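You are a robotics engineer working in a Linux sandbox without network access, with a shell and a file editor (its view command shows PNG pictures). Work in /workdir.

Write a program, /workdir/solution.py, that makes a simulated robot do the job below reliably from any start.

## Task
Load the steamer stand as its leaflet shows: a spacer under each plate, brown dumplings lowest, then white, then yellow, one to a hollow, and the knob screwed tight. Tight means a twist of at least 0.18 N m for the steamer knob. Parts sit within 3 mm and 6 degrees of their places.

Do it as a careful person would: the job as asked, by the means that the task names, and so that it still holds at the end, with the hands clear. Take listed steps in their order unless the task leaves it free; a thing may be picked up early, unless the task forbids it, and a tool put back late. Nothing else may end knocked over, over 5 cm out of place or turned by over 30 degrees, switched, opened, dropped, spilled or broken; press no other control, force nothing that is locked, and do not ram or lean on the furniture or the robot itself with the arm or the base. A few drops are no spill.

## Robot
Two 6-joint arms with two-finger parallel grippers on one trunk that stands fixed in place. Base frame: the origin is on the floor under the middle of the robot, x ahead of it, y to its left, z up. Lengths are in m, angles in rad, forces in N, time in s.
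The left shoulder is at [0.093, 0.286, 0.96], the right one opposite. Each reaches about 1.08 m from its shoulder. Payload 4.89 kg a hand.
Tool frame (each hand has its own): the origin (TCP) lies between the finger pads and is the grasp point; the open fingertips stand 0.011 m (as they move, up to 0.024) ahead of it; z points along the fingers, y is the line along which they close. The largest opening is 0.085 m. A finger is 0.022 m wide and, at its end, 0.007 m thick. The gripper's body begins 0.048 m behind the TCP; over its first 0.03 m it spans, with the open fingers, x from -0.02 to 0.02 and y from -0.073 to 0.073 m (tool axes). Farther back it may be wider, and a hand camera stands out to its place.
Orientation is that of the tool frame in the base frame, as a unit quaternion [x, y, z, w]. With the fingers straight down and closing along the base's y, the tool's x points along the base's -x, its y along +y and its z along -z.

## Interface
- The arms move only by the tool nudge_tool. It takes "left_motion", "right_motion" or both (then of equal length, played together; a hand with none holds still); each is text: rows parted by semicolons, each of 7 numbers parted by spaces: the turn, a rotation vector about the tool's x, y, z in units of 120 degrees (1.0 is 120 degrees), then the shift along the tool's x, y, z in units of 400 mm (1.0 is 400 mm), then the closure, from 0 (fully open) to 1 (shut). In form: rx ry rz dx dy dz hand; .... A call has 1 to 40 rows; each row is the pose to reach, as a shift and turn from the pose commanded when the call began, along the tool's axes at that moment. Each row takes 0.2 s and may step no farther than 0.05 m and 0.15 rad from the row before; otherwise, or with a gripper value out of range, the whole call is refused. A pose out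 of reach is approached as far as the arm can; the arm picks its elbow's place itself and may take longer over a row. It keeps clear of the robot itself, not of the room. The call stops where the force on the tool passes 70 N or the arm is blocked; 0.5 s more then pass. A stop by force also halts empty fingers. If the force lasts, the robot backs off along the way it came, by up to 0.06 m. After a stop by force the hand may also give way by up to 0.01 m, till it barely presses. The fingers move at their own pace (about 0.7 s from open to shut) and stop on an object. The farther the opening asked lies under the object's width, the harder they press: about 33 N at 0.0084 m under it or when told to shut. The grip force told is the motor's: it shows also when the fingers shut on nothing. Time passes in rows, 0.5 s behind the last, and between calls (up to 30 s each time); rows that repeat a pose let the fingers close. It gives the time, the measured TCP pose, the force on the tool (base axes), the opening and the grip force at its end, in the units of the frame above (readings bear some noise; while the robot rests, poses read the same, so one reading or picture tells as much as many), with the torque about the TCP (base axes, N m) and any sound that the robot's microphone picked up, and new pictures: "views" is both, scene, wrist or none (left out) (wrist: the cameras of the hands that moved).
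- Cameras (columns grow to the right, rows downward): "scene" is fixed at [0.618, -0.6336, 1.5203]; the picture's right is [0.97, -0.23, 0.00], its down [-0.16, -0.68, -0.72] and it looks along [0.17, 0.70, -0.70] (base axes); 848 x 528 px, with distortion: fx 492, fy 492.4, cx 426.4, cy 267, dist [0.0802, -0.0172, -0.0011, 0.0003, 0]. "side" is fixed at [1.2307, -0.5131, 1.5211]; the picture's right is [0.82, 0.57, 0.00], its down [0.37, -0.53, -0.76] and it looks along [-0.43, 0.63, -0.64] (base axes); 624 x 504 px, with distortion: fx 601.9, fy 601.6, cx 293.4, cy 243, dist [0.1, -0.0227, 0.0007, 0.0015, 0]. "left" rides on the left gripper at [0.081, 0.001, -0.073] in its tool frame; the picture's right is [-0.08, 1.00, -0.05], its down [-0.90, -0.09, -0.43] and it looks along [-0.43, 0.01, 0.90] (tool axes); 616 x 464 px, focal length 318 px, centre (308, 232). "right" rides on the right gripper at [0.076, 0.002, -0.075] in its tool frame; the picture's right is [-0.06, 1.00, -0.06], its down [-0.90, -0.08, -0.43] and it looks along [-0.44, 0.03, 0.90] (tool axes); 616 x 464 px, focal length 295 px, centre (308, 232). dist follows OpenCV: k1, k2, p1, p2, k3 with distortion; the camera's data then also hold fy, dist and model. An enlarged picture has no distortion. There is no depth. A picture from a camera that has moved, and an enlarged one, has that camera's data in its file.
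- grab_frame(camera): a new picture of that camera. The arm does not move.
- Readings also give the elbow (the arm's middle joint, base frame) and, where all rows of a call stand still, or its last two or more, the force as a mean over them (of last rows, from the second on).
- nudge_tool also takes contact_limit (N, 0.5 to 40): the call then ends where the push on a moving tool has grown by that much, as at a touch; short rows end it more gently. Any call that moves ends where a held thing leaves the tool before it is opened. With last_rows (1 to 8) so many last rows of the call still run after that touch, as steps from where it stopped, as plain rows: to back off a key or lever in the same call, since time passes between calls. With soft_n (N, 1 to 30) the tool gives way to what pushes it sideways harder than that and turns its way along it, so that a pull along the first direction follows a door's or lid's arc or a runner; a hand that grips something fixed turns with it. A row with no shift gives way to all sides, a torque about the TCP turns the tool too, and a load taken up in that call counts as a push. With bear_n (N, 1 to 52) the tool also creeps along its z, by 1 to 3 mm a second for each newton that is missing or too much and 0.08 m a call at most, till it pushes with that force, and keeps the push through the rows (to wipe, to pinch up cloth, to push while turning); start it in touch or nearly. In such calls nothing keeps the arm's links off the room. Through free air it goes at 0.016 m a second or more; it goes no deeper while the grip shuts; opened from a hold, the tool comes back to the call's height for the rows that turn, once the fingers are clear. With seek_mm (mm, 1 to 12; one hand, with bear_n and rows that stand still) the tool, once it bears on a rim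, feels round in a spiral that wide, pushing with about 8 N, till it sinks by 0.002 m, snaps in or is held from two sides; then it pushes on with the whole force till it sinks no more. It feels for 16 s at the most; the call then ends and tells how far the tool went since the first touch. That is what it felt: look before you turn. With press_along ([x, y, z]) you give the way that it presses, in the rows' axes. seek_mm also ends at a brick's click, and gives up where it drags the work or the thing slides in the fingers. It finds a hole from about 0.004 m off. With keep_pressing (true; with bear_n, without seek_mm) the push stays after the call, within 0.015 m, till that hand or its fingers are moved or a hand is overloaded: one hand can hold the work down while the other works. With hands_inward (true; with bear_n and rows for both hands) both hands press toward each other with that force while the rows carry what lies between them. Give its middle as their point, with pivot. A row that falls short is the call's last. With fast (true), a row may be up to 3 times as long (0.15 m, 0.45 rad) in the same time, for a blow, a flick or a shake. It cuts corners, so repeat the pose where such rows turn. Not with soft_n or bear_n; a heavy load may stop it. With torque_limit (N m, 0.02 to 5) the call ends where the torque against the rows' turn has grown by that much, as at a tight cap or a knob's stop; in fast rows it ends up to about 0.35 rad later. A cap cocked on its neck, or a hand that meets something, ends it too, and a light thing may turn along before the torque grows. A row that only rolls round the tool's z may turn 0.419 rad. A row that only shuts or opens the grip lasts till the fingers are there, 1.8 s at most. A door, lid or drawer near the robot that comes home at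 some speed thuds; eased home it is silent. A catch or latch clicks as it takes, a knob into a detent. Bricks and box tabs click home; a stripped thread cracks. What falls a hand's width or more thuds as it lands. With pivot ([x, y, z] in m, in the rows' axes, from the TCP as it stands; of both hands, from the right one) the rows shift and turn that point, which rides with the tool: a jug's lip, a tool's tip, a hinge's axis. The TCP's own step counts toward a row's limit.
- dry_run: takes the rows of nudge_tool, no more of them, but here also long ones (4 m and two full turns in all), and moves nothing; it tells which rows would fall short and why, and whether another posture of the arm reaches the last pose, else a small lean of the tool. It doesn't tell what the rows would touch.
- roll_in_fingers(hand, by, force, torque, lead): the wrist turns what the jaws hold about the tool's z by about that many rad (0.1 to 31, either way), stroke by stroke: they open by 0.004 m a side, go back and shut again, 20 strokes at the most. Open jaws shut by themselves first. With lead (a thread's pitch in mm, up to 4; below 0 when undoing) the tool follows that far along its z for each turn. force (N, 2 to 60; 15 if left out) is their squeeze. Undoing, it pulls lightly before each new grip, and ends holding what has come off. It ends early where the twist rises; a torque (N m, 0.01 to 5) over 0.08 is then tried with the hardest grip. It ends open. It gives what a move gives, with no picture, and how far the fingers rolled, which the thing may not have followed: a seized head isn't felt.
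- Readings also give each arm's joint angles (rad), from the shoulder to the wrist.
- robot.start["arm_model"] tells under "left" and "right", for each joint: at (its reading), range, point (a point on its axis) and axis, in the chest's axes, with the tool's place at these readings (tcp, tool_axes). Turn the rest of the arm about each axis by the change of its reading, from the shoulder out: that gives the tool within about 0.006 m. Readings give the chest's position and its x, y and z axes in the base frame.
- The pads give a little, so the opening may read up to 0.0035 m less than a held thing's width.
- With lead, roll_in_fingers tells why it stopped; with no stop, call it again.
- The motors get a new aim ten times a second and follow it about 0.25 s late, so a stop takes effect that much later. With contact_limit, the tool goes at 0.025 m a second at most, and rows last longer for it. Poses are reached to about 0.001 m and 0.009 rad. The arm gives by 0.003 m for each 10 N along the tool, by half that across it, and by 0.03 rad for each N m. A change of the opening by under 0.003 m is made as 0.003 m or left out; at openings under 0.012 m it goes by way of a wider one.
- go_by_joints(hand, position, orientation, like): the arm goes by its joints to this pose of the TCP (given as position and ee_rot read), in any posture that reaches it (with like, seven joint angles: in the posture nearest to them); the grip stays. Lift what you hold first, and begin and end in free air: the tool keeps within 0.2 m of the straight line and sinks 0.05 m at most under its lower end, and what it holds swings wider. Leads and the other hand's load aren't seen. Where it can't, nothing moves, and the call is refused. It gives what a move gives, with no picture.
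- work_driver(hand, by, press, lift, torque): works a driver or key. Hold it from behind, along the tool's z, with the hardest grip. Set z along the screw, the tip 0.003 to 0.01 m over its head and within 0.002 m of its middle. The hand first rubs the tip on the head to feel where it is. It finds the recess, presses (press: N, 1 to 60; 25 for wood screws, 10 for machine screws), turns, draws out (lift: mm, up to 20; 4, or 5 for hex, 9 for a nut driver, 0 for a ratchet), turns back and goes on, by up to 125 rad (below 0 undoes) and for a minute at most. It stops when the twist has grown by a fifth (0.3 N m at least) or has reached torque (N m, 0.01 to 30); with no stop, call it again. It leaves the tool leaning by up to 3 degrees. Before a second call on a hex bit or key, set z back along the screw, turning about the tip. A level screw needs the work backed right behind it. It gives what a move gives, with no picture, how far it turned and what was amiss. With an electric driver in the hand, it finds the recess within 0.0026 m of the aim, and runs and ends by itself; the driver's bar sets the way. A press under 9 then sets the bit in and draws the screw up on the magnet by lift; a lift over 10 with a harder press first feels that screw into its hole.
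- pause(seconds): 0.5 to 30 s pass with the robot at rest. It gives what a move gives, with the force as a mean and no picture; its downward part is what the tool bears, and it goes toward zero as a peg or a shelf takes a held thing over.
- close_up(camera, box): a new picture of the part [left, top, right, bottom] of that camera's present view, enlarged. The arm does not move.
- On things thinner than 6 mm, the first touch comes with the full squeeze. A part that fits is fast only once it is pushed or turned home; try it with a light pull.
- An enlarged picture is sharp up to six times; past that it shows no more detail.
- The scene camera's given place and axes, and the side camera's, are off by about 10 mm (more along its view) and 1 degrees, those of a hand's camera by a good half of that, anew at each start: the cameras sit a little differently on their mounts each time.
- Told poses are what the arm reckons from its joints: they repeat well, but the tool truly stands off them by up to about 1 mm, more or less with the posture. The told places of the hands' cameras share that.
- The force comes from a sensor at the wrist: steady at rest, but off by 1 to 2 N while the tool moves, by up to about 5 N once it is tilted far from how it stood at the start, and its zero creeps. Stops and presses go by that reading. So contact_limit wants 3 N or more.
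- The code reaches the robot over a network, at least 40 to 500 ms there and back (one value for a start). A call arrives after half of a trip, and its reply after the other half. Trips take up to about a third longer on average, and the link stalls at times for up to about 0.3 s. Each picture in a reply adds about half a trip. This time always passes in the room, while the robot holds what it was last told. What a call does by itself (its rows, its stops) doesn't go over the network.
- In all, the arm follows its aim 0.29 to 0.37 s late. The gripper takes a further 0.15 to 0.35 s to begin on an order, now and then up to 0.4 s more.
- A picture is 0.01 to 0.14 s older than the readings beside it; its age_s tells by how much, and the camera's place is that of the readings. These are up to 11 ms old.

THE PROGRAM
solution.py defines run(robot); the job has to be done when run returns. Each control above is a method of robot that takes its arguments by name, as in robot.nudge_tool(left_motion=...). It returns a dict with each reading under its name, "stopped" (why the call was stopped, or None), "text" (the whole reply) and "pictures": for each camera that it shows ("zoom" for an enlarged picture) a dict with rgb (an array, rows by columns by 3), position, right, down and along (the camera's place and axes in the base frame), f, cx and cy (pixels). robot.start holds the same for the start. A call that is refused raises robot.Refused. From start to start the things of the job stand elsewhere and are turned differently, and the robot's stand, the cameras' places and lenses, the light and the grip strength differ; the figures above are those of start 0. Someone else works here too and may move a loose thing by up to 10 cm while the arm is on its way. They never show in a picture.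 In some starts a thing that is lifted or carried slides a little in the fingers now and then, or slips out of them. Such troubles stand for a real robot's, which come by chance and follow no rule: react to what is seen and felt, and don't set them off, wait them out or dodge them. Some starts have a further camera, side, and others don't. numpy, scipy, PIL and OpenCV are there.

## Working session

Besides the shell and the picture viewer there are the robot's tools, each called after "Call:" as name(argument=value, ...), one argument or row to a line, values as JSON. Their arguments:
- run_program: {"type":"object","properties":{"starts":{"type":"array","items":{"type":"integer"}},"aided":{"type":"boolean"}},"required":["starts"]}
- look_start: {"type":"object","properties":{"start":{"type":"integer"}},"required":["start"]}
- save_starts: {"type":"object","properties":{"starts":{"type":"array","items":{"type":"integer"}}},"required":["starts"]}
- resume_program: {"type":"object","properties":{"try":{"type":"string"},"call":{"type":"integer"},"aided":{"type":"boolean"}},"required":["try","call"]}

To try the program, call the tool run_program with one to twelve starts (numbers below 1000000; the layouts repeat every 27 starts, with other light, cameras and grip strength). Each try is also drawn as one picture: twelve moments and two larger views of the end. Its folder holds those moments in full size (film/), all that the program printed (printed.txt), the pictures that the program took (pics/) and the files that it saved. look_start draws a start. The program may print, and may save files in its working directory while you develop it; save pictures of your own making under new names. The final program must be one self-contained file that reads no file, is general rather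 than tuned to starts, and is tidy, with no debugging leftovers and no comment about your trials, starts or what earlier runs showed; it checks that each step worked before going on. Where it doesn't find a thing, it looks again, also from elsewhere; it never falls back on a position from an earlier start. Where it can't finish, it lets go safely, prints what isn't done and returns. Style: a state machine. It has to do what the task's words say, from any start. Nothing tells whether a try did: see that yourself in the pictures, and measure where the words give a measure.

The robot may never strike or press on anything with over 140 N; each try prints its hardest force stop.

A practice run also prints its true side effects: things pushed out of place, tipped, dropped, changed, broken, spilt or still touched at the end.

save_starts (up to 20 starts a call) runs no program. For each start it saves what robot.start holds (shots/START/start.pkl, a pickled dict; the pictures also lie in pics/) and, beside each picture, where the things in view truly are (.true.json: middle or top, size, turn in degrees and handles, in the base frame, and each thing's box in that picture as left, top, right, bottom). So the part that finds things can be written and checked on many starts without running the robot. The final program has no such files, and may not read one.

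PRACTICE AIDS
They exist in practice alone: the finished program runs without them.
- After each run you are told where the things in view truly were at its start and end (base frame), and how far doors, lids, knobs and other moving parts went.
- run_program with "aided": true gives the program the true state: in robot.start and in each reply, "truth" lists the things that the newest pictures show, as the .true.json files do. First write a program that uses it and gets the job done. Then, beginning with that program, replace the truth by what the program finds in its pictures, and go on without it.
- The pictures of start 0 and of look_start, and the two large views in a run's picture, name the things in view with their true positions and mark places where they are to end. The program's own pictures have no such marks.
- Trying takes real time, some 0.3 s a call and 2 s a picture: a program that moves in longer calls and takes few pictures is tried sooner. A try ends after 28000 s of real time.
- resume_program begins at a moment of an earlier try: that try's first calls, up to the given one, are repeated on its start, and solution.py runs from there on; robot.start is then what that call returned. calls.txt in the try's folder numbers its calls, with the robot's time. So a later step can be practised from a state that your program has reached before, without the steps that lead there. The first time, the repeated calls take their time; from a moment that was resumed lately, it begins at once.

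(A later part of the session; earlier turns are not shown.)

```bash
cd /workdir/dev && cat src/60_job.py
```

```text
# ---------------------------------------------------------------- the job

class State(enum.Enum):
    CALIBRATE = enum.auto()
    SURVEY = enum.auto()
    PLAN = enum.auto()
    EXAMINE = enum.auto()
    APPROACH = enum.auto()
    GRASP = enum.auto()
    CARRY = enum.auto()
    THREAD = enum.auto()
    LOWER = enum.auto()
    SCREW = enum.auto()
    RELEASE = enum.auto()
    INSPECT = enum.auto()
    RECOVER = enum.auto()
    PUT_BACK = enum.auto()
    WITHDRAW = enum.auto()
    DONE = enum.auto()


# Views of the left hand, mirrored for the right one: x, y, height over the table, yaw and lean in degrees.
OVERVIEW = [(0.7, 0.5, 0.33, 0, -10), (0.87, 0.5, 0.32, 0, 0), (0.87, 0.16, 0.32, 0, 0), (0.7, 0.17, 0.33, 0, -10)]
SIDE_VIEWS = [(0.62, 0.45, 0.28, 30, 20), (0.88, 0.45, 0.34, 90, -10), (0.75, 0.33, 0.3, 140, 0),
              (0.8, 0.25, 0.28, -25, 36), (0.7, 0.2, 0.3, -65, 5), (0.88, 0.25, 0.34, -110, -10)]
SQUEEZES = {BROWN: 2.2 * MM, WHITE: 3.2 * MM, YELLOW: 2.2 * MM}
FEELERS = [np.zeros(3), *2 * MM * heading(np.array([0, 120, 240]) * DEG)]
THREAD_PITCH_MM, KNOB_TORQUE_NM = 1.25, 0.3
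MOST_SETBACKS_A_STEP, MOST_PLANS_A_STEP = 3, 40


class Job:
    """The state machine. Each state's method does its step, checks it and returns the next state."""

    def __init__(self, robot):
        self.body = Body(robot)
        self.bench = self.planner = self.errand = self.hold = self.target = None
        self.stand_placed, self.pictures, self.examined = False, [], set()
        self.progress = self.setbacks = self.plans = 0

    def run(self):
        state = State.CALIBRATE
        while state is not State.DONE:
            try:
                state = getattr(self, state.name.lower())()
            except (Setback, self.body.robot.Refused) as setback:
                print(f"{state.name.lower()}: {setback}")
                self.setbacks += 1
                state = State.DONE if state is State.WITHDRAW else State.RECOVER

    # ------------------------------------------------------------ moving and looking

    def look_from(self, views, table):
        pictures = []
        for arm in self.body.arms:
            arm.opening = FULL_GAP
        for x, y, height, yaw, lean in views:
            self.body.move({arm: [Pose((x, arm.side * y, table + height), attitude(arm.side * yaw * DEG, lean * DEG))]
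                            for arm in self.body.arms}, settle=2)
            pictures += [arm.picture() for arm in self.body.arms]
        return pictures

    def travel(self, arm, goal):
        """Takes the hand to the goal by a clear route. A held thing is looked at when it seems to be gone."""
        carries = self.hold and arm is self.errand.arm
        for _ in range(4):
            route = (self.planner.route(arm, goal, self.errand.thing.at_pose(self.hold), [self.errand.thing])
                     if carries else self.planner.route(arm, goal))
            stopped = arm.move(*route, settle=1)
            if not (carries and stopped and "left the tool" in stopped):
                break
            self.measure_hold()
        if stopped or norm(arm.pose().at - arm.within_reach(goal).at) > 8 * MM:
            raise Setback(f"the {arm.name} arm did not arrive")

    def settle_at(self, arm, pose):
        """Takes the hand the last bit of the way."""
        miss = arm.pose().inverse() @ pose
        if (norm(miss.at) > 0.9 * MM or miss.tilt > 0.5 * DEG) and arm.move(pose, step=0.01, settle=1):
            raise Setback(f"the {arm.name} arm was stopped")

    def keep_watch(self, arm):
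        """Takes the arm out of the way, with its camera on the stand."""
        at = np.array([0.52, arm.side * 0.5, self.bench.table + 0.34])
        sight = self.bench.stand.middle - at
        pose = Pose(at, attitude(bearing(sight), angle_between(unit(sight), -UP) - 30 * DEG))
        if norm(arm.pose().at - at) > 0.02 or angle_between(arm.pose().axis, pose.axis) > 10 * DEG:
            self.travel(arm, pose)

    def both_views(self, point, radius):
        return [arm.close_up(point, radius) for arm in self.body.arms]

    def follow(self, seen):
        """Takes over where the errand's thing was seen, and moves the pick along; returns by how much."""
        errand = self.errand
        shift = seen.middle - errand.thing.middle
        errand.thing.pose, errand.pick = seen.pose, errand.pick.shifted(shift)
        return norm(shift)

    def feels_hold(self):
        """Whether the fingers feel the errand's thing. A light hold shows in some readings only."""
        arm = self.errand.arm
        for _ in range(4):
            if arm.squeeze() > 0.35:
                return arm.gap() > 4 * MM
            arm.move()
        return False

    def measure_hold(self):
        """Sees how the thing sits in the fingers."""
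        arm, thing, others = self.errand.arm, self.errand.thing, self.bench.things(without=[self.errand.thing])
        felt, tool = self.feels_hold(), arm.pose()
        thing.pose, pads = tool @ self.hold, np.roll(tool.axes, 1, 1)
        pictures = self.both_views(thing.middle, thing.extent + 12 * MM)
        fit = Fit([thing], pictures, freedoms(0.8 * MM, 0.8 * MM, 0.3 * DEG, 0.5 * DEG, axes=pads), others)
        slid = Fit([thing], pictures, freedoms(7 * MM, 0.8 * MM, 0.3 * DEG, 8 * DEG, axes=pads), others)
        if slid.quality > fit.quality + 0.08:
            fit = slid
        if not felt and not (thing.shape.soft and fit.quality > 0.5):
            self.hold = None
            raise Setback(f"the {thing.shape.name} is not in the fingers")
        if fit.quality < SEEN:
            raise Setback(f"the {thing.shape.name} is not seen in the fingers")
        if fit is slid or not thing.shape.soft:
            thing.pose, self.hold = fit.thing.pose, tool.inverse() @ fit.thing.pose

    def let_go(self):
        arm = self.errand.arm
        arm.set_opening(max(self.errand.thing.width, arm.gap()) + 2 * FINGER_PLAY if self.hold else arm.opening)
        self.hold = None
        arm.move(arm.aim().shifted(HOVER * UP), step=0.02, settle=1)

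    def check_stand(self):
        """Makes sure of where the stand is."""
        stand = self.bench.stand
        if not self.bench.follow_stand(self.both_views(stand.middle, stand.extent + 0.01)):
            self.bench.find_stand(Overview([arm.picture() for arm in self.body.arms], self.bench.table))

    # ------------------------------------------------------------ states

    def calibrate(self):
        guess = self.body.left.base[2] - 0.2
        pictures = self.look_from([(0.68, y, 0.34, 0, -10) for y in (0.28, 0.48)], guess)
        table = np.mean([table_height_by_parallax(*pictures[k::2], guess) for k in (0, 1)])
        pictures += self.look_from(SIDE_VIEWS + OVERVIEW[:0:-1], table)
        table, misfit = calibrate(self.body.arms, pictures, table)
        if misfit > MM:
            raise Setback("the pictures of the table do not agree")
        self.bench = Bench(table)
        self.planner = Planner(self.body, self.bench)
        overview = Overview(pictures, table)
        for arm in self.body.arms:
            arm.table_colour = overview.table_colour(arm)
            arm.learn_close_up_cast()
        self.bench.find_stand(overview)
        self.bench.survey(overview)
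        return State.PLAN

    def survey(self):
        bench, earlier = self.bench, self.bench.loose
        overview = Overview(self.look_from(OVERVIEW + SIDE_VIEWS[::-1], bench.table), bench.table)
        bench.find_stand(overview)
        for arm in self.body.arms:
            self.keep_watch(arm)
        del bench.stack[bench.stack.index(bench.crown) + 1:]
        bench.loose, sure = [], [thing for thing in earlier if thing not in bench.doubtful and not thing.lies]
        bench.take_stock(self.both_views(bench.crown.top, bench.crown.extent + 0.02)
                         + overview.nearest_pictures(bench.crown.top, []))
        bench.survey(overview)
        bench.doubtful |= {thing for thing in bench.loose if all(norm(thing.middle - t.middle) > 3 * MM for t in sure)}
        return State.PLAN

    def plan(self):
        if len(self.bench.stack) > self.progress:
            self.progress, self.setbacks, self.plans = len(self.bench.stack), 0, 0
        self.plans += 1
        if not self.bench.still_to_load() or self.plans > MOST_PLANS_A_STEP:
            return State.WITHDRAW
        if self.bench.doubtful:
            return State.EXAMINE
        self.errand = None if self.stand_placed else self.planner.stand_errand()
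        self.stand_placed = self.errand is None
        self.errand = self.errand or self.planner.next_errand()
        return State.APPROACH

    def examine(self):
        bench, thing, pictures = self.bench, self.bench.doubtful.pop(), []
        arm = min(self.body.arms, key=lambda arm: norm(thing.middle - arm.base))
        self.keep_watch(self.body.other(arm))
        arm.opening = FULL_GAP
        for pose in self.planner.viewpoints(arm, thing):
            self.travel(arm, pose)
            pictures.append(arm.close_up(thing.middle, thing.extent + 0.02))
        bench.loose.remove(thing)
        if bench.is_on_stand(thing):
            bench.take_stock(pictures)
        standing = thing.at_pose(Pose(level(thing.middle) + UP * bench.ground(thing.middle)))
        quality, seen = bench.identify(standing, pictures, 10 * MM)
        quality, seen = max((quality + 0.04, seen), bench.identify_fallen(thing, pictures), key=lambda pair: pair[0])
        if quality > CLEARLY_SEEN and bench.vacant(seen.middle):
            bench.loose.append(seen)
            self.examined.add(seen)
        return State.PLAN

    def approach(self):
        arm, thing = self.errand.arm, self.errand.thing
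        self.keep_watch(self.body.other(arm))
        self.travel(arm, self.errand.pick.shifted(HOVER * UP))
        arm.set_opening(thing.width + 2 * FINGER_PLAY)
        self.pictures = [arm.close_up(thing.middle, thing.extent + 0.013)]
        quality, seen = self.bench.identify(thing, self.pictures, 8 * MM)
        if quality < SEEN:
            raise Setback(f"the {thing.shape.name} is not where it was")
        if quality < thing.shape.clear + 0.08 and thing in self.bench.loose and thing not in self.examined:
            self.bench.doubtful.add(thing)
            return State.PLAN
        return State.PLAN if self.follow(seen) > 3 * MM else State.GRASP

    def grasp(self):
        arm, thing = self.errand.arm, self.errand.thing
        if arm.move(self.errand.pick, step=5 * MM, contact_limit=4):
            raise Setback(f"the hand met something on its way to the {thing.shape.name}")
        self.pictures.append(arm.close_up(thing.middle, thing.extent + 0.01))
        fit = Fit([thing], self.pictures, freedoms(slide=1.5 * MM), self.bench.things(without=[thing]))
        self.follow(fit.thing)
        self.settle_at(arm, self.errand.pick)
        hold = arm.pose().inverse() @ thing.pose
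        self.hold = hold.shifted((0, -hold.at[1], 0))
        if thing.shape.soft:
            arm.pinch(thing.width - SQUEEZES[thing.shape])
        else:
            arm.move(opening=0, settle=1)
        for _ in range(3):
            if not arm.move(self.errand.pick.shifted(0.025 * UP), step=7 * MM, settle=1):
                break
        self.measure_hold()
        return State.CARRY

    def carry(self):
        arm, thing = self.errand.arm, self.errand.thing
        for _ in range(4):
            _, self.target = self.planner.placing(self.errand, self.hold)
            if not self.target:
                break
            self.travel(arm, self.planner.set_down(self.errand, self.hold, self.target)[1])
            self.measure_hold()
            if self.errand.loads:
                self.check_stand()
                self.errand.seats = self.bench.seats()
                self.target.at = min(self.errand.seats, key=lambda seat: norm(seat - self.target.at))
            above = self.planner.set_down(self.errand, self.hold, self.target)[1]
            if norm(above.at - arm.pose().at) < 4 * MM and angle_between(above.axis, arm.pose().axis) < 3 * DEG:
                self.settle_at(arm, above)
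                return State.THREAD if self.errand.loads and not thing.shape.soft else State.LOWER
        raise Setback(f"the {thing.shape.name} cannot be brought over its place")

    def thread(self):
        arm, thing = self.errand.arm, self.errand.thing
        _, above = self.planner.set_down(self.errand, self.hold, self.target)
        for feeler in FEELERS:
            if arm.move(above.shifted(feeler), above.shifted(feeler - 0.02 * UP), step=2 * MM, contact_limit=6):
                arm.seek_down()
            if not self.feels_hold():
                self.hold = None
                raise Setback(f"the {thing.shape.name} left the fingers")
            if (arm.pose() @ self.hold).at[2] < self.bench.stand.top[2] - 5 * MM:
                return State.SCREW if thing.shape is KNOB else State.LOWER
            arm.move(arm.aim().at_height(above.at[2]), step=5 * MM)
        raise Setback(f"the {thing.shape.name} does not go on the rod")

    def lower(self):
        arm, thing = self.errand.arm, self.errand.thing
        height = self.planner.set_down(self.errand, self.hold, self.target)[0].at[2]
        on_rod = self.errand.loads and not thing.shape.soft
        for _ in range(3):
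            if arm.pose().at[2] > height:
                arm.move(arm.aim().at_height(height), step=5 * MM, contact_limit=12 if on_rod else 4)
            if arm.pose().at[2] < height + 3 * MM:
                return State.RELEASE
            if on_rod:
                arm.seek_down()
            elif "left the tool" not in (self.body.readings["stopped"] or ""):
                break
        raise Setback(f"the {thing.shape.name} does not go down to its place")

    def screw(self):
        arm, stops = self.errand.arm, 0
        self.hold = None
        for _ in range(7):
            stops += "torque asked for" in arm.roll(by=31, lead=THREAD_PITCH_MM, torque=KNOB_TORQUE_NM)
            if stops > 1 and abs(self.body.readings["fingers rolled"]) < 0.5:
                return State.RELEASE
        raise Setback("the knob does not come tight")

    def release(self):
        self.let_go()
        self.errand.thing.pose = self.target
        return State.INSPECT

    def inspect(self):
        bench, thing = self.bench, self.errand.thing
        if thing is bench.stand:
            self.check_stand()
        elif self.errand.loads:
            count = len(bench.stack)
            bench.loose.remove(thing)
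            pictures = self.both_views(thing.middle, thing.extent + 0.02)
            bench.take_stock(pictures)
            if len(bench.stack) == count:
                raise Setback(f"the {thing.shape.name} is not seen in its place")
        elif thing in self.examined:
            bench.doubtful.add(thing)
        return State.PLAN

    def recover(self):
        if self.hold:
            return State.PUT_BACK
        if self.errand:
            self.errand.arm.set_opening(self.errand.thing.width + 2 * FINGER_PLAY)
            arm, self.errand = self.errand.arm, None
            self.keep_watch(arm)
        if self.setbacks > MOST_SETBACKS_A_STEP:
            return State.WITHDRAW
        return State.SURVEY if self.bench else State.CALIBRATE

    def put_back(self):
        arm, pick = self.errand.arm, self.errand.pick
        with contextlib.suppress(Setback):
            self.travel(arm, pick.shifted(HOVER / 2 * UP))
        if self.hold:
            arm.move(arm.aim().at_height(pick.at[2]), step=5 * MM, contact_limit=4)
        self.let_go()
        return State.RECOVER

    def withdraw(self):
        for arm in self.body.arms:
            self.keep_watch(arm)
        print("left to load:", len(self.bench.still_to_load()))
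        return State.DONE


def run(robot):
    Job(robot).run()
```

```bash
cd /workdir/dev && cat src/30_fit.py src/40_over.py
```

```text
# ---------------------------------------------------------------- fitting shapes to pictures

def visible(points, picture, things):
    """Which points the picture shows, unhidden by the things and by the fingers."""
    seen = picture.shows(points, 4)
    for arm, told, gap in picture.hands:
        to_tool = arm.calibrated(told).inverse()
        eye = to_tool.map(picture.pose.at)
        cuts = (finger_boxes(gap) - eye)[..., None] / (to_tool.map(points) - eye + 1e-12).T
        enter, leave = cuts.min(1).max(1), cuts.max(1).min(1)
        seen &= ~np.any((enter < leave) & (enter < 0.99) & (leave > 0), 0)
    for thing in things:
        if seen.any():
            seen[seen] = ~thing.hides(points[seen], picture.pose.at)
    return seen


def edge_field(logs):
    """Edges as complex numbers of length up to one, at twice the angle of their normals."""
    smooth = cv2.GaussianBlur(logs, (0, 0), 0.8)
    x, y = (cv2.Sobel(smooth, -1, 1 - k, k, scale=1 / 8) for k in (0, 1))
    xx, yy, xy = (cv2.transform(product, np.ones((1, 3))) for product in (x * x, y * y, x * y))
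    return (xx - yy + 2j * xy) * (1 / (xx + yy + 0.05 ** 2))


@functools.lru_cache(24)
def shrunk_edges(picture, shrink):
    small = cv2.resize(picture.rgb, None, fx=shrink, fy=shrink, interpolation=cv2.INTER_AREA)
    return np.pad(edge_field(log_colours(small)), 1)


def freedoms(slide=0.0, rise=0.0, tip=0.0, spin=0.0, grow=0.0, axes=np.eye(3)):
    """How far a fit may move things along and about the axes, as rows of shift, turn and growth."""
    rows = np.diag(np.r_[np.ones(2) * slide, rise, np.ones(2) * tip, spin, grow])
    rows[:, :3], rows[:, 3:6] = rows[:, :3] @ axes.T, rows[:, 3:6] @ axes.T
    return rows[norm(rows) > 0]


class Fit:
    """Moves things, as one body, till their outlines lie on the edges in the pictures.

    rows: the freedoms; others: things that may hide them; starts: other poses of the first thing to begin from.
    Afterwards, thing is the first of them as fitted, and quality the share of the outlines that was found.
    """

    def __init__(self, things, pictures, rows, others=(), starts=None):
        self.pictures, self.rows, self.others = pictures, rows, list(others)
        self.random, self.quality = np.random.default_rng(0), 0.0
        size = max(thing.extent for thing in things)
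        sweeps = norm(rows[:, :3]) + size * (norm(rows[:, 3:6]) + rows[:, 6])
        blur, outcomes = min(sweeps.max() / 4, size / 12, 2.5 * MM), []
        for start in starts or [things[0].pose]:
            self.given = [thing.at_pose(start @ things[0].pose.inverse() @ thing.pose) for thing in things]
            self.values = np.zeros(len(rows))
            outcomes.append((self.search(blur, np.inf), self.given, self.values))
        _, self.given, self.values = max(outcomes, key=lambda outcome: outcome[0])
        finest = max(things[0].shape.detail, 0.7 / max((p.pixels_per_metre(things[0].middle) for p in pictures), default=1))
        while blur > 1.5 * finest:
            blur = max(blur / 2.2, finest)
            self.search(blur, 4.5 * blur)
        for reach in (3 * finest, 1.5 * finest):
            self.refine(reach)
        self.things = self.moved()
        self.thing = self.things[0]

    def moved(self):
        change, pivot = self.values @ self.rows, self.given[0].middle
        return [Thing(thing.shape, thing.pose.turned(turn(change[3:6]), pivot).shifted(change[:3]),
                      thing.scale * (1 + change[6])) for thing in self.given]

    def outlines(self):
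        """For each picture: the outline's pixels, its normals, and how the pixels follow the values."""
        things = self.moved()
        for picture in self.pictures:
            points, normals = map(np.concatenate, zip(*(thing.outline(picture) for thing in things)))
            seen = visible(points, picture, things + self.others)
            if seen.sum() >= 12:
                points, pixels = points[seen], picture.project(points[seen])
                flow = (self.rows[:, None, :3] + cross(self.rows[:, None, 3:6], points - things[0].middle)
                        + self.rows[:, None, 6:] * (points - things[0].pose.at))
                slopes = (picture.project(points + 1e-3 * flow) - pixels) / 1e-3
                yield picture, picture.pixels_per_metre(points.mean(0)), pixels, normals[seen], slopes

    def search(self, blur, span):
        """A narrowing random search, which moves the outlines by about span at most, for their best
        agreement with the edges at that blur. Returns this agreement."""
        views, count = [], len(self.rows)
        stiffness = np.eye(count)
        for picture, density, pixels, normals, slopes in self.outlines():
            shrink = 0.8 ** np.clip(np.round(np.log(blur * density) / np.log(1.25)), 0, 15)
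            some = slice(None, None, len(pixels) // 200 + 1)
            views.append((shrunk_edges(picture, shrink), (pixels[some] + 0.5) * shrink + 1,
                          (normals[some] @ (1, -1j)) ** 2, slopes[:, some] * shrink))
            across = np.sum(slopes * normals, 2) / (density * span)
            stiffness += across @ across.T / (len(pixels) * len(self.pictures))
        amounts, directions = np.linalg.eigh(stiffness)
        basis = (directions / np.sqrt(amounts)).T
        trials = self.random.uniform(-1, 1, (min(50 * 2 ** count, 1200), count))
        trials[0] = 0
        for scatter in np.geomspace(0.25, 0.02, 3 + count):
            steps = trials @ basis
            scores = -0.5 * norm(self.values + steps) ** 2
            for field, pixels, normals, slopes in views:
                spots = (pixels + np.tensordot(steps, slopes, 1)).astype(int)
                rows, columns = (np.clip(spots[..., 1 - k], 0, field.shape[k] - 1) for k in (0, 1))
                scores += (field[rows, columns] @ normals).real
            best = trials[np.argsort(-scores)[:10]]
            trials = np.repeat(best, 16, 0)
            trials = np.where(self.random.random(trials.shape) < 0.3 / count,
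                              self.random.uniform(-1, 1, trials.shape),
                              trials + self.random.normal(0, scatter, trials.shape))
            trials = np.concatenate([best, trials])
        self.values = self.values + best[0] @ basis
        return scores.max() / (20 + sum(len(pixels) for _, pixels, _, _ in views))

    def refine(self, reach):
        """Draws the outlines to the nearest edges, to a fraction of a pixel."""
        parts = []
        for picture, density, pixels, normals, slopes in self.outlines():
            offsets, strengths = nearest_edges(picture, pixels, normals, max(reach * density, 1.5))
            noise = norm(np.array([0.5, 0.0004 * picture.focal, self.given[0].shape.detail * density]))
            parts.append((np.sum(slopes * normals, 2).T / noise, offsets / noise, strengths))
        if parts:
            slopes, offsets, strengths = map(np.concatenate, zip(*parts))
            step = np.zeros(len(self.values))
            for _ in range(6):
                weighted = slopes.T * 0.3 * strengths / (1 + (offsets - slopes @ step) ** 2 / 2)
                step = np.linalg.solve(weighted @ slopes + np.eye(len(step)), weighted @ offsets - self.values)
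            self.values = self.values + step
            self.quality = np.mean(strengths / (1 + (offsets - slopes @ step) ** 4 / 16))


def nearest_edges(picture, pixels, normals, reach):
    """How far along each normal the likeliest edge lies, and how clear it is, from 0 to 1."""
    stride = max(reach / 6, 1)
    steps = np.arange(-np.ceil(reach / stride) - 2, np.ceil(reach / stride) + 3) * stride
    smooth = cv2.GaussianBlur(picture.rgb.astype(np.float32) + 12, (0, 0), min(0.5 + reach / 6, 1.5) * stride)
    spots = (pixels[:, None] + steps[:, None] * normals[:, None]).astype(np.float32)
    slope = np.stack([cv2.remap(cv2.Sobel(smooth, -1, 1 - k, k, scale=stride / 8), spots, None, cv2.INTER_LINEAR)
                      for k in (0, 1)], -1) @ (1, 1j) * (normals @ (1, -1j))[:, None, None]
    slope /= cv2.remap(smooth, spots, None, cv2.INTER_LINEAR).mean(1, keepdims=True)
    across, along = norm(slope.real), norm(slope.imag)
    before, peak, after = across[:, :-2], across[:, 1:-1], across[:, 2:]
    clear = (peak > np.maximum(before, after)) * peak ** 2 / (peak ** 2 + 4 * along[:, 1:-1] ** 2 + 0.02 ** 2)
    best = np.argmax(clear * peak ** 0.25 * np.exp(-0.5 * (steps[1:-1] / reach) ** 2), 1)
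    chosen = np.arange(len(pixels)), best
    return (steps[best + 1] + stride * np.clip(peak_offset(before[chosen], peak[chosen], after[chosen]), -1, 1),
            clear[chosen])


def colour_match(thing, pictures, others):
    """How well the pictures show the thing's colour where it should be: from 0 to 1. Steel may mirror any."""
    if thing.shape.tone is STEEL:
        return 1.0
    matches = []
    for picture in pictures:
        points = thing.middle + 0.75 * (thing.outline(picture)[0] - thing.middle)
        columns, rows = np.round(picture.project(points[visible(points, picture, others)])).astype(int).T
        if len(rows) > 8:
            logs = log_colours(cv2.blur(picture.rgb, (3, 3))[rows, columns]) - picture.cast
            matches.append(np.median(thing.shape.likeness(logs - picture.arm.table_colour)))
    return np.median(matches) if matches else 0.0


# ---------------------------------------------------------------- finding things on the table

class Overview:
    """Several pictures laid over each other as seen from above."""

    def __init__(self, pictures, table):
        self.pictures, self.table, self.grid = pictures, table, Grid(1.5 * MM)
        self.layers, self.table_colours = [], []
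        for picture in pictures:
            ground = picture.on_level(pixel_grid(picture)[2::4, 2::4], table)
            nearness = np.exp(-(norm(ground - picture.pose.at) / 0.45) ** 3)
            weight = nearness * visible(ground.reshape(-1, 3), picture, []).reshape(nearness.shape)
            weight = cv2.resize(cv2.erode(weight, np.ones((5, 5)), borderValue=0), picture.rgb.shape[1::-1])
            logs = log_colours(picture.rgb)
            self.table_colours.append(np.median(logs[table_mask(picture, table)], 0))
            self.layers.append(np.dstack([logs - self.table_colours[-1], weight]).astype(np.float32))

    def table_colour(self, arm):
        return np.median([colour for colour, p in zip(self.table_colours, self.pictures) if p.arm is arm], 0)

    @functools.lru_cache(4)
    def blend(self, height, feature=lambda logs: logs):
        """The weighted mean of a feature of the pictures, on the level so high over the table."""
        total, weights = 0, 0.01
        for picture, layer in zip(self.pictures, self.layers):
            flat = self.grid.from_above(picture, layer, self.table + height)
            total += np.atleast_3d(feature(flat[..., :3])) * flat[..., 3:]
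            weights += flat[..., 3:]
        return np.squeeze(total / weights)

    def ring_votes(self, edges, radius):
        """How well a circle of that radius about each cell lies on the edges."""
        steps = np.arange(-np.ceil(radius / self.grid.cell) - 3, np.ceil(radius / self.grid.cell) + 4)
        offsets = steps + 1j * steps[:, None]
        ring = np.exp(-(np.abs(offsets) - radius / self.grid.cell) ** 2)
        kernel = ring / ring.sum() * np.exp(2j * np.angle(offsets))
        return sum(cv2.filter2D(part(edges).copy(), -1, part(kernel).copy()) for part in (np.real, np.imag))

    def peaks(self, votes, apart, count):
        """The places of the best cells, best first."""
        best = votes >= ndimage.maximum_filter(votes, 2 * int(apart / self.grid.cell) + 1)
        return self.grid.places()[best][np.argsort(-votes[best])[:count]]

    def nearest_pictures(self, point, things):
        showing = [picture for picture in self.pictures if visible(point[None], picture, things)[0]]
        return sorted(showing, key=lambda picture: norm(picture.pose.at - point))[:5]

    def scale(self):
        """The size of the set against its nominal one, by the rims of the plates."""
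        rims = self.blend(12 * MM, edge_field)
        sizes = np.arange(0.85, 1.15, 0.014)
        votes = (self.ring_votes(rims, size * PLATE.radius) for size in sizes)
        return sizes[np.argmax([v[self.grid.index(self.peaks(v, 0.06, 3))].sum() for v in votes])]

    def votes(self, shape, scale, lift=0.0, fallen=False):
        """How much each cell looks like the middle of such a thing, so high over the table."""
        height, *radii = MM * scale * np.array({
            STAND: (4, 67.5), PLATE: (12, 78), SPACER: (10, 11) if fallen else (24, 10, 4.6),
            KNOB: (15 if fallen else 28, 15.2)}.get(shape, (16, 17.6)))
        edges = self.blend(lift + height, edge_field)
        votes = np.mean([self.ring_votes(edges, radius) for radius in radii], 0)
        if fallen or shape.tone is not STEEL:
            colours = self.blend(lift + height)
            if shape is KNOB:
                colours = colours - cv2.GaussianBlur(np.minimum(colours.mean(2), 0.2), (0, 0), 25)[..., None]
            spot, about = (cv2.GaussianBlur(shape.likeness(colours), (0, 0), share * radii[0] / self.grid.cell)
                           for share in (0.35, 1.5))
            votes += 0.9 * (spot - about)
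        return votes

    def surfaces(self):
        """Where the table lies bare, and where the tray's leaf is."""
        def bare(logs):
            hue = cv2.blur(np.diff(logs), (3, 3))
            return (norm(hue) < 0.09) & (logs.mean(2) < 0.6)

        def leaf(logs):
            return (logs[..., 1] - logs[..., 2] > 0.3) & (logs[..., 0] - logs[..., 1] < 0.05)

        tray = np.zeros(self.grid.size[::-1], np.uint8)
        green = largest_patch(self.blend(4 * MM, leaf) > 0.5)
        if green.any():
            corners = cv2.boxPoints(cv2.minAreaRect(cv2.findNonZero(green.astype(np.uint8))))
            cv2.fillConvexPoly(tray, np.round(corners).astype(np.int32), 1)
        return largest_patch(self.blend(0, bare) > 0.4), tray > 0


def largest_patch(mask):
    labels, count = ndimage.label(cv2.medianBlur(mask.astype(np.uint8), 5))
    return labels == 1 + np.argmax(np.bincount(labels.ravel())[1:]) if count else labels > 0


LOADING_ORDER = [shape for dumpling in DUMPLINGS for shape in (SPACER, PLATE, *[dumpling] * 4)] + [KNOB]
LEAF_HEIGHT, TRAY_HEIGHT, TRAY_BORDER = 4 * MM, 9 * MM, 24 * MM
CLEARLY_SEEN, SEEN = 0.47, 0.33
SEAT_TOLERANCE = 2.6 * MM
ALL_DIRECTIONS = [np.sqrt(1 - z * z) * heading(2.4 * k) + z * UP for k, z in enumerate(np.linspace(1, -1, 40))]


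class Bench:
    """What is known of the table: the stand with what is on it (stack), and the loose things.

    doubtful: the loose things of which it is not sure how they lie.
    """

    def __init__(self, table):
        self.table, self.scale, self.stack, self.loose, self.doubtful = table, None, [], [], set()
        self.grid = self.relief = self.room = None

    @property
    def stand(self):
        return self.stack[0]

    @property
    def crown(self):
        """The highest plate on the stand, or the stand itself."""
        return [thing for thing in self.stack if thing.shape in (STAND, PLATE)][-1]

    def things(self, without=()):
        return [thing for thing in self.stack + self.loose if thing not in without]

    def is_on_stand(self, thing):
        return norm(level(thing.middle - self.stand.middle)) < self.crown.radius

    def still_to_load(self):
        return LOADING_ORDER[len(self.stack) - 1:]

    def seats(self):
        """Where the foot of the next thing may go."""
        if self.still_to_load()[0].soft:
            return [seat for seat in self.crown.pose.map(HOLLOWS * self.scale)
                    if all(norm(thing.pose.at - seat) > 10 * MM for thing in self.stack)]
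        height = COLLAR_HEIGHT * self.scale + sum(t.height for t in self.stack if t.shape in (SPACER, PLATE))
        return [self.stand.pose.at + height * UP]

    def next_seated(self):
        return [Thing(self.still_to_load()[0], Pose(seat, self.crown.pose.axes), self.scale) for seat in self.seats()]

    def take_stock(self, pictures):
        """Adds to the stack what the pictures show on the next seats."""
        while self.still_to_load():
            for guess in self.next_seated():
                quality, seen = self.identify(guess, pictures, 2 * MM)
                if quality > guess.shape.clear and norm(seen.pose.at - guess.pose.at) < SEAT_TOLERANCE:
                    self.stack.append(seen if seen.shape.soft else seen.at_pose(Pose(guess.pose.at, seen.pose.axes)))
                    break
            else:
                return

    def follow_stand(self, pictures):
        """Fits the stack anew near where it was; returns whether it is there."""
        fit = Fit(self.stack, pictures, freedoms(slide=6 * MM, spin=(self.crown.shape is PLATE) * 6 * DEG), self.loose)
        if fit.quality > STAND.clear:
            for thing, seen in zip(self.stack, fit.things):
                thing.pose = seen.pose
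        return fit.quality > STAND.clear

    def ground(self, point):
        """The height of the table or the tray's leaf under the point."""
        cell = self.grid.index(point)
        return self.table + (self.room[cell] >= 0) * min(self.relief[cell], LEAF_HEIGHT * self.scale)

    def survey(self, overview):
        """Finds the things that are still to be loaded."""
        self.grid, self.loose, self.doubtful = overview.grid, [], set()
        bare, leaf = overview.surfaces()
        for find, shape in itertools.product((self.find_loose, self.find_fallen), (PLATE, *DUMPLINGS, SPACER, KNOB)):
            if self.missing(shape):
                self.chart(bare, leaf)
                find(overview, shape)
        self.chart(bare, leaf)

    def chart(self, bare, leaf):
        """Maps how high the tray and what stands behind the free table rise, and how far they are."""
        def distance_to(mask):
            return self.grid.cell * cv2.distanceTransform((~mask).astype(np.uint8), cv2.DIST_L2, 5)

        places, tray = self.grid.places(), distance_to(leaf) < TRAY_BORDER * self.scale
        known = bare | tray
        for thing in self.things():
            known |= norm(places - thing.middle[:2]) < thing.radius + 4 * MM
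        known = distance_to(distance_to(known) > 0.03) > 0.03
        holes, _ = ndimage.label(~known)
        known |= np.bincount(holes.ravel())[holes] * self.grid.cell ** 2 < 0.03
        self.relief = (3 * distance_to(known) * (places[..., 0] > 0.8)
                       + self.scale * np.where(leaf, LEAF_HEIGHT, tray * TRAY_HEIGHT))
        self.room = distance_to(tray | ~known) - distance_to(known)

    def find_stand(self, overview):
        """Finds the stack anywhere on the table, be the next plate on it or not."""
        first, self.scale = not self.stack, self.scale or overview.scale()
        known = self.stack or [Thing(STAND, Pose(UP * self.table), self.scale)]
        stacks, fits = [(known, known[0] if first else self.crown)], []
        if known[-1].shape is SPACER:
            stacks += [(known + [plate], plate) for plate in self.next_seated()]
        for stack, crown in stacks:
            votes = overview.votes(crown.shape, self.scale, crown.pose.at[2] - self.table)
            rows = freedoms(slide=6 * MM, spin=(crown.shape is PLATE) * 9 * DEG, grow=first * 0.02)
            starts = stack[0].spins(90 * DEG, (15 if crown.shape is PLATE else 90) * DEG)
            for place in overview.peaks(votes, 0.04, 3):
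                shift = np.r_[place - crown.pose.at[:2], 0]
                fits.append(Fit(stack, overview.nearest_pictures(crown.middle + shift, []), rows,
                                starts=[start.shifted(shift) for start in starts]))
        best = max(fits, key=lambda fit: fit.quality)
        if best.quality < SEEN:
            raise Setback("the stand is not seen")
        self.stack, self.scale = best.things[:len(known)], best.thing.scale

    def missing(self, shape):
        return self.still_to_load().count(shape) - sum(thing.shape is shape for thing in self.loose)

    def vacant(self, point):
        """Whether no known thing is at the point. Of a plate, only the hub counts."""
        return all(norm(thing.middle - point) > 0.022 if thing.shape is PLATE else thing.distance(point) > 3 * MM
                   for thing in self.things())

    def guesses(self, overview, shape, region, lift=0.0, fallen=False):
        """The thing, upright, at each vacant place of the region that looks like it; the likeliest first."""
        votes = overview.votes(shape, self.scale, lift, fallen) * region
        for place in overview.peaks(votes, shape.radius, 50):
            guess = Thing(shape, Pose((*place, self.ground(place) + lift)), self.scale)
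            if region[self.grid.index(place)] and self.vacant(guess.middle):
                yield guess

    def covered_by(self, things):
        places = self.grid.places()
        return np.any([norm(places - thing.middle[:2]) < thing.radius for thing in things], 0)

    def find_loose(self, overview, shape):
        """Adds the things of that shape which are clearly seen to stand on the table or the tray."""
        region = (self.room > -0.02 - 1.5 * shape.radius) & ~self.covered_by(self.things())
        for guess in itertools.islice(self.guesses(overview, shape, region), self.missing(shape) + 6):
            quality, seen = self.identify(guess, overview.nearest_pictures(guess.middle, self.stack), 8 * MM)
            if quality > CLEARLY_SEEN and self.vacant(seen.middle):
                self.loose.append(seen)
            if not self.missing(shape):
                break

    def find_fallen(self, overview, shape):
        """Adds, as doubtful, what looks most like the missing things, however it lies on the table or the stand."""
        on_stand, found = self.covered_by([self.crown]), []
        on_table = (self.room > -0.02 - 1.5 * shape.radius) & ~on_stand
        for region, lift in ((on_table, 0.0), (on_stand, self.crown.pose.at[2] + 8 * MM - self.table)):
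            for guess in itertools.islice(self.guesses(overview, shape, region, lift, fallen=True), 5):
                found.append(self.identify_fallen(guess, overview.nearest_pictures(guess.top, self.stack)[:4]))
        for quality, seen in sorted(found, key=lambda pair: -pair[0]):
            if self.missing(shape) and quality > 0.4 and self.vacant(seen.middle):
                self.loose.append(seen)
                self.doubtful.add(seen)

    def identify_fallen(self, guess, pictures):
        """Like identify, for a thing that may lie any way."""
        others = self.things(without=[guess])
        starts = guess.spins(90 * DEG, 15 * DEG) if guess.shape is PLATE else [
            guess.pointed(direction) for direction in [guess.pose.axis] + ALL_DIRECTIONS]
        rough = Fit([guess], pictures, freedoms(10 * MM, 6 * MM, 12 * DEG, 12 * DEG), others, starts).thing
        fits = [Fit([rough.at_pose(pose)], pictures, freedoms(2.5 * MM, 2.5 * MM, 10 * DEG, 5 * DEG, axes=pose.axes), others)
                for pose in (rough.pose, rough.pointed(-rough.pose.axis))
                if guess.shape is not SPACER or pose.axis[2] >= 0]
        fit = max(fits, key=lambda fit: fit.quality)
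        return fit.quality * min(colour_match(fit.thing, pictures, others) / 0.25, 1), fit.thing

    def identify(self, guess, pictures, doubt):
        """Looks for the thing near the guess; returns how surely it is there, and the thing as it lies."""
        others = self.things(without=[guess])
        rows = freedoms(slide=doubt, spin=(guess.shape is PLATE) * 9 * DEG)
        fit = Fit([guess], pictures, rows, others, guess.spins(90 * DEG, 15 * DEG) if guess.shape is PLATE else None)
        return fit.quality * min(colour_match(fit.thing, pictures, others) / 0.25, 1), fit.thing
```

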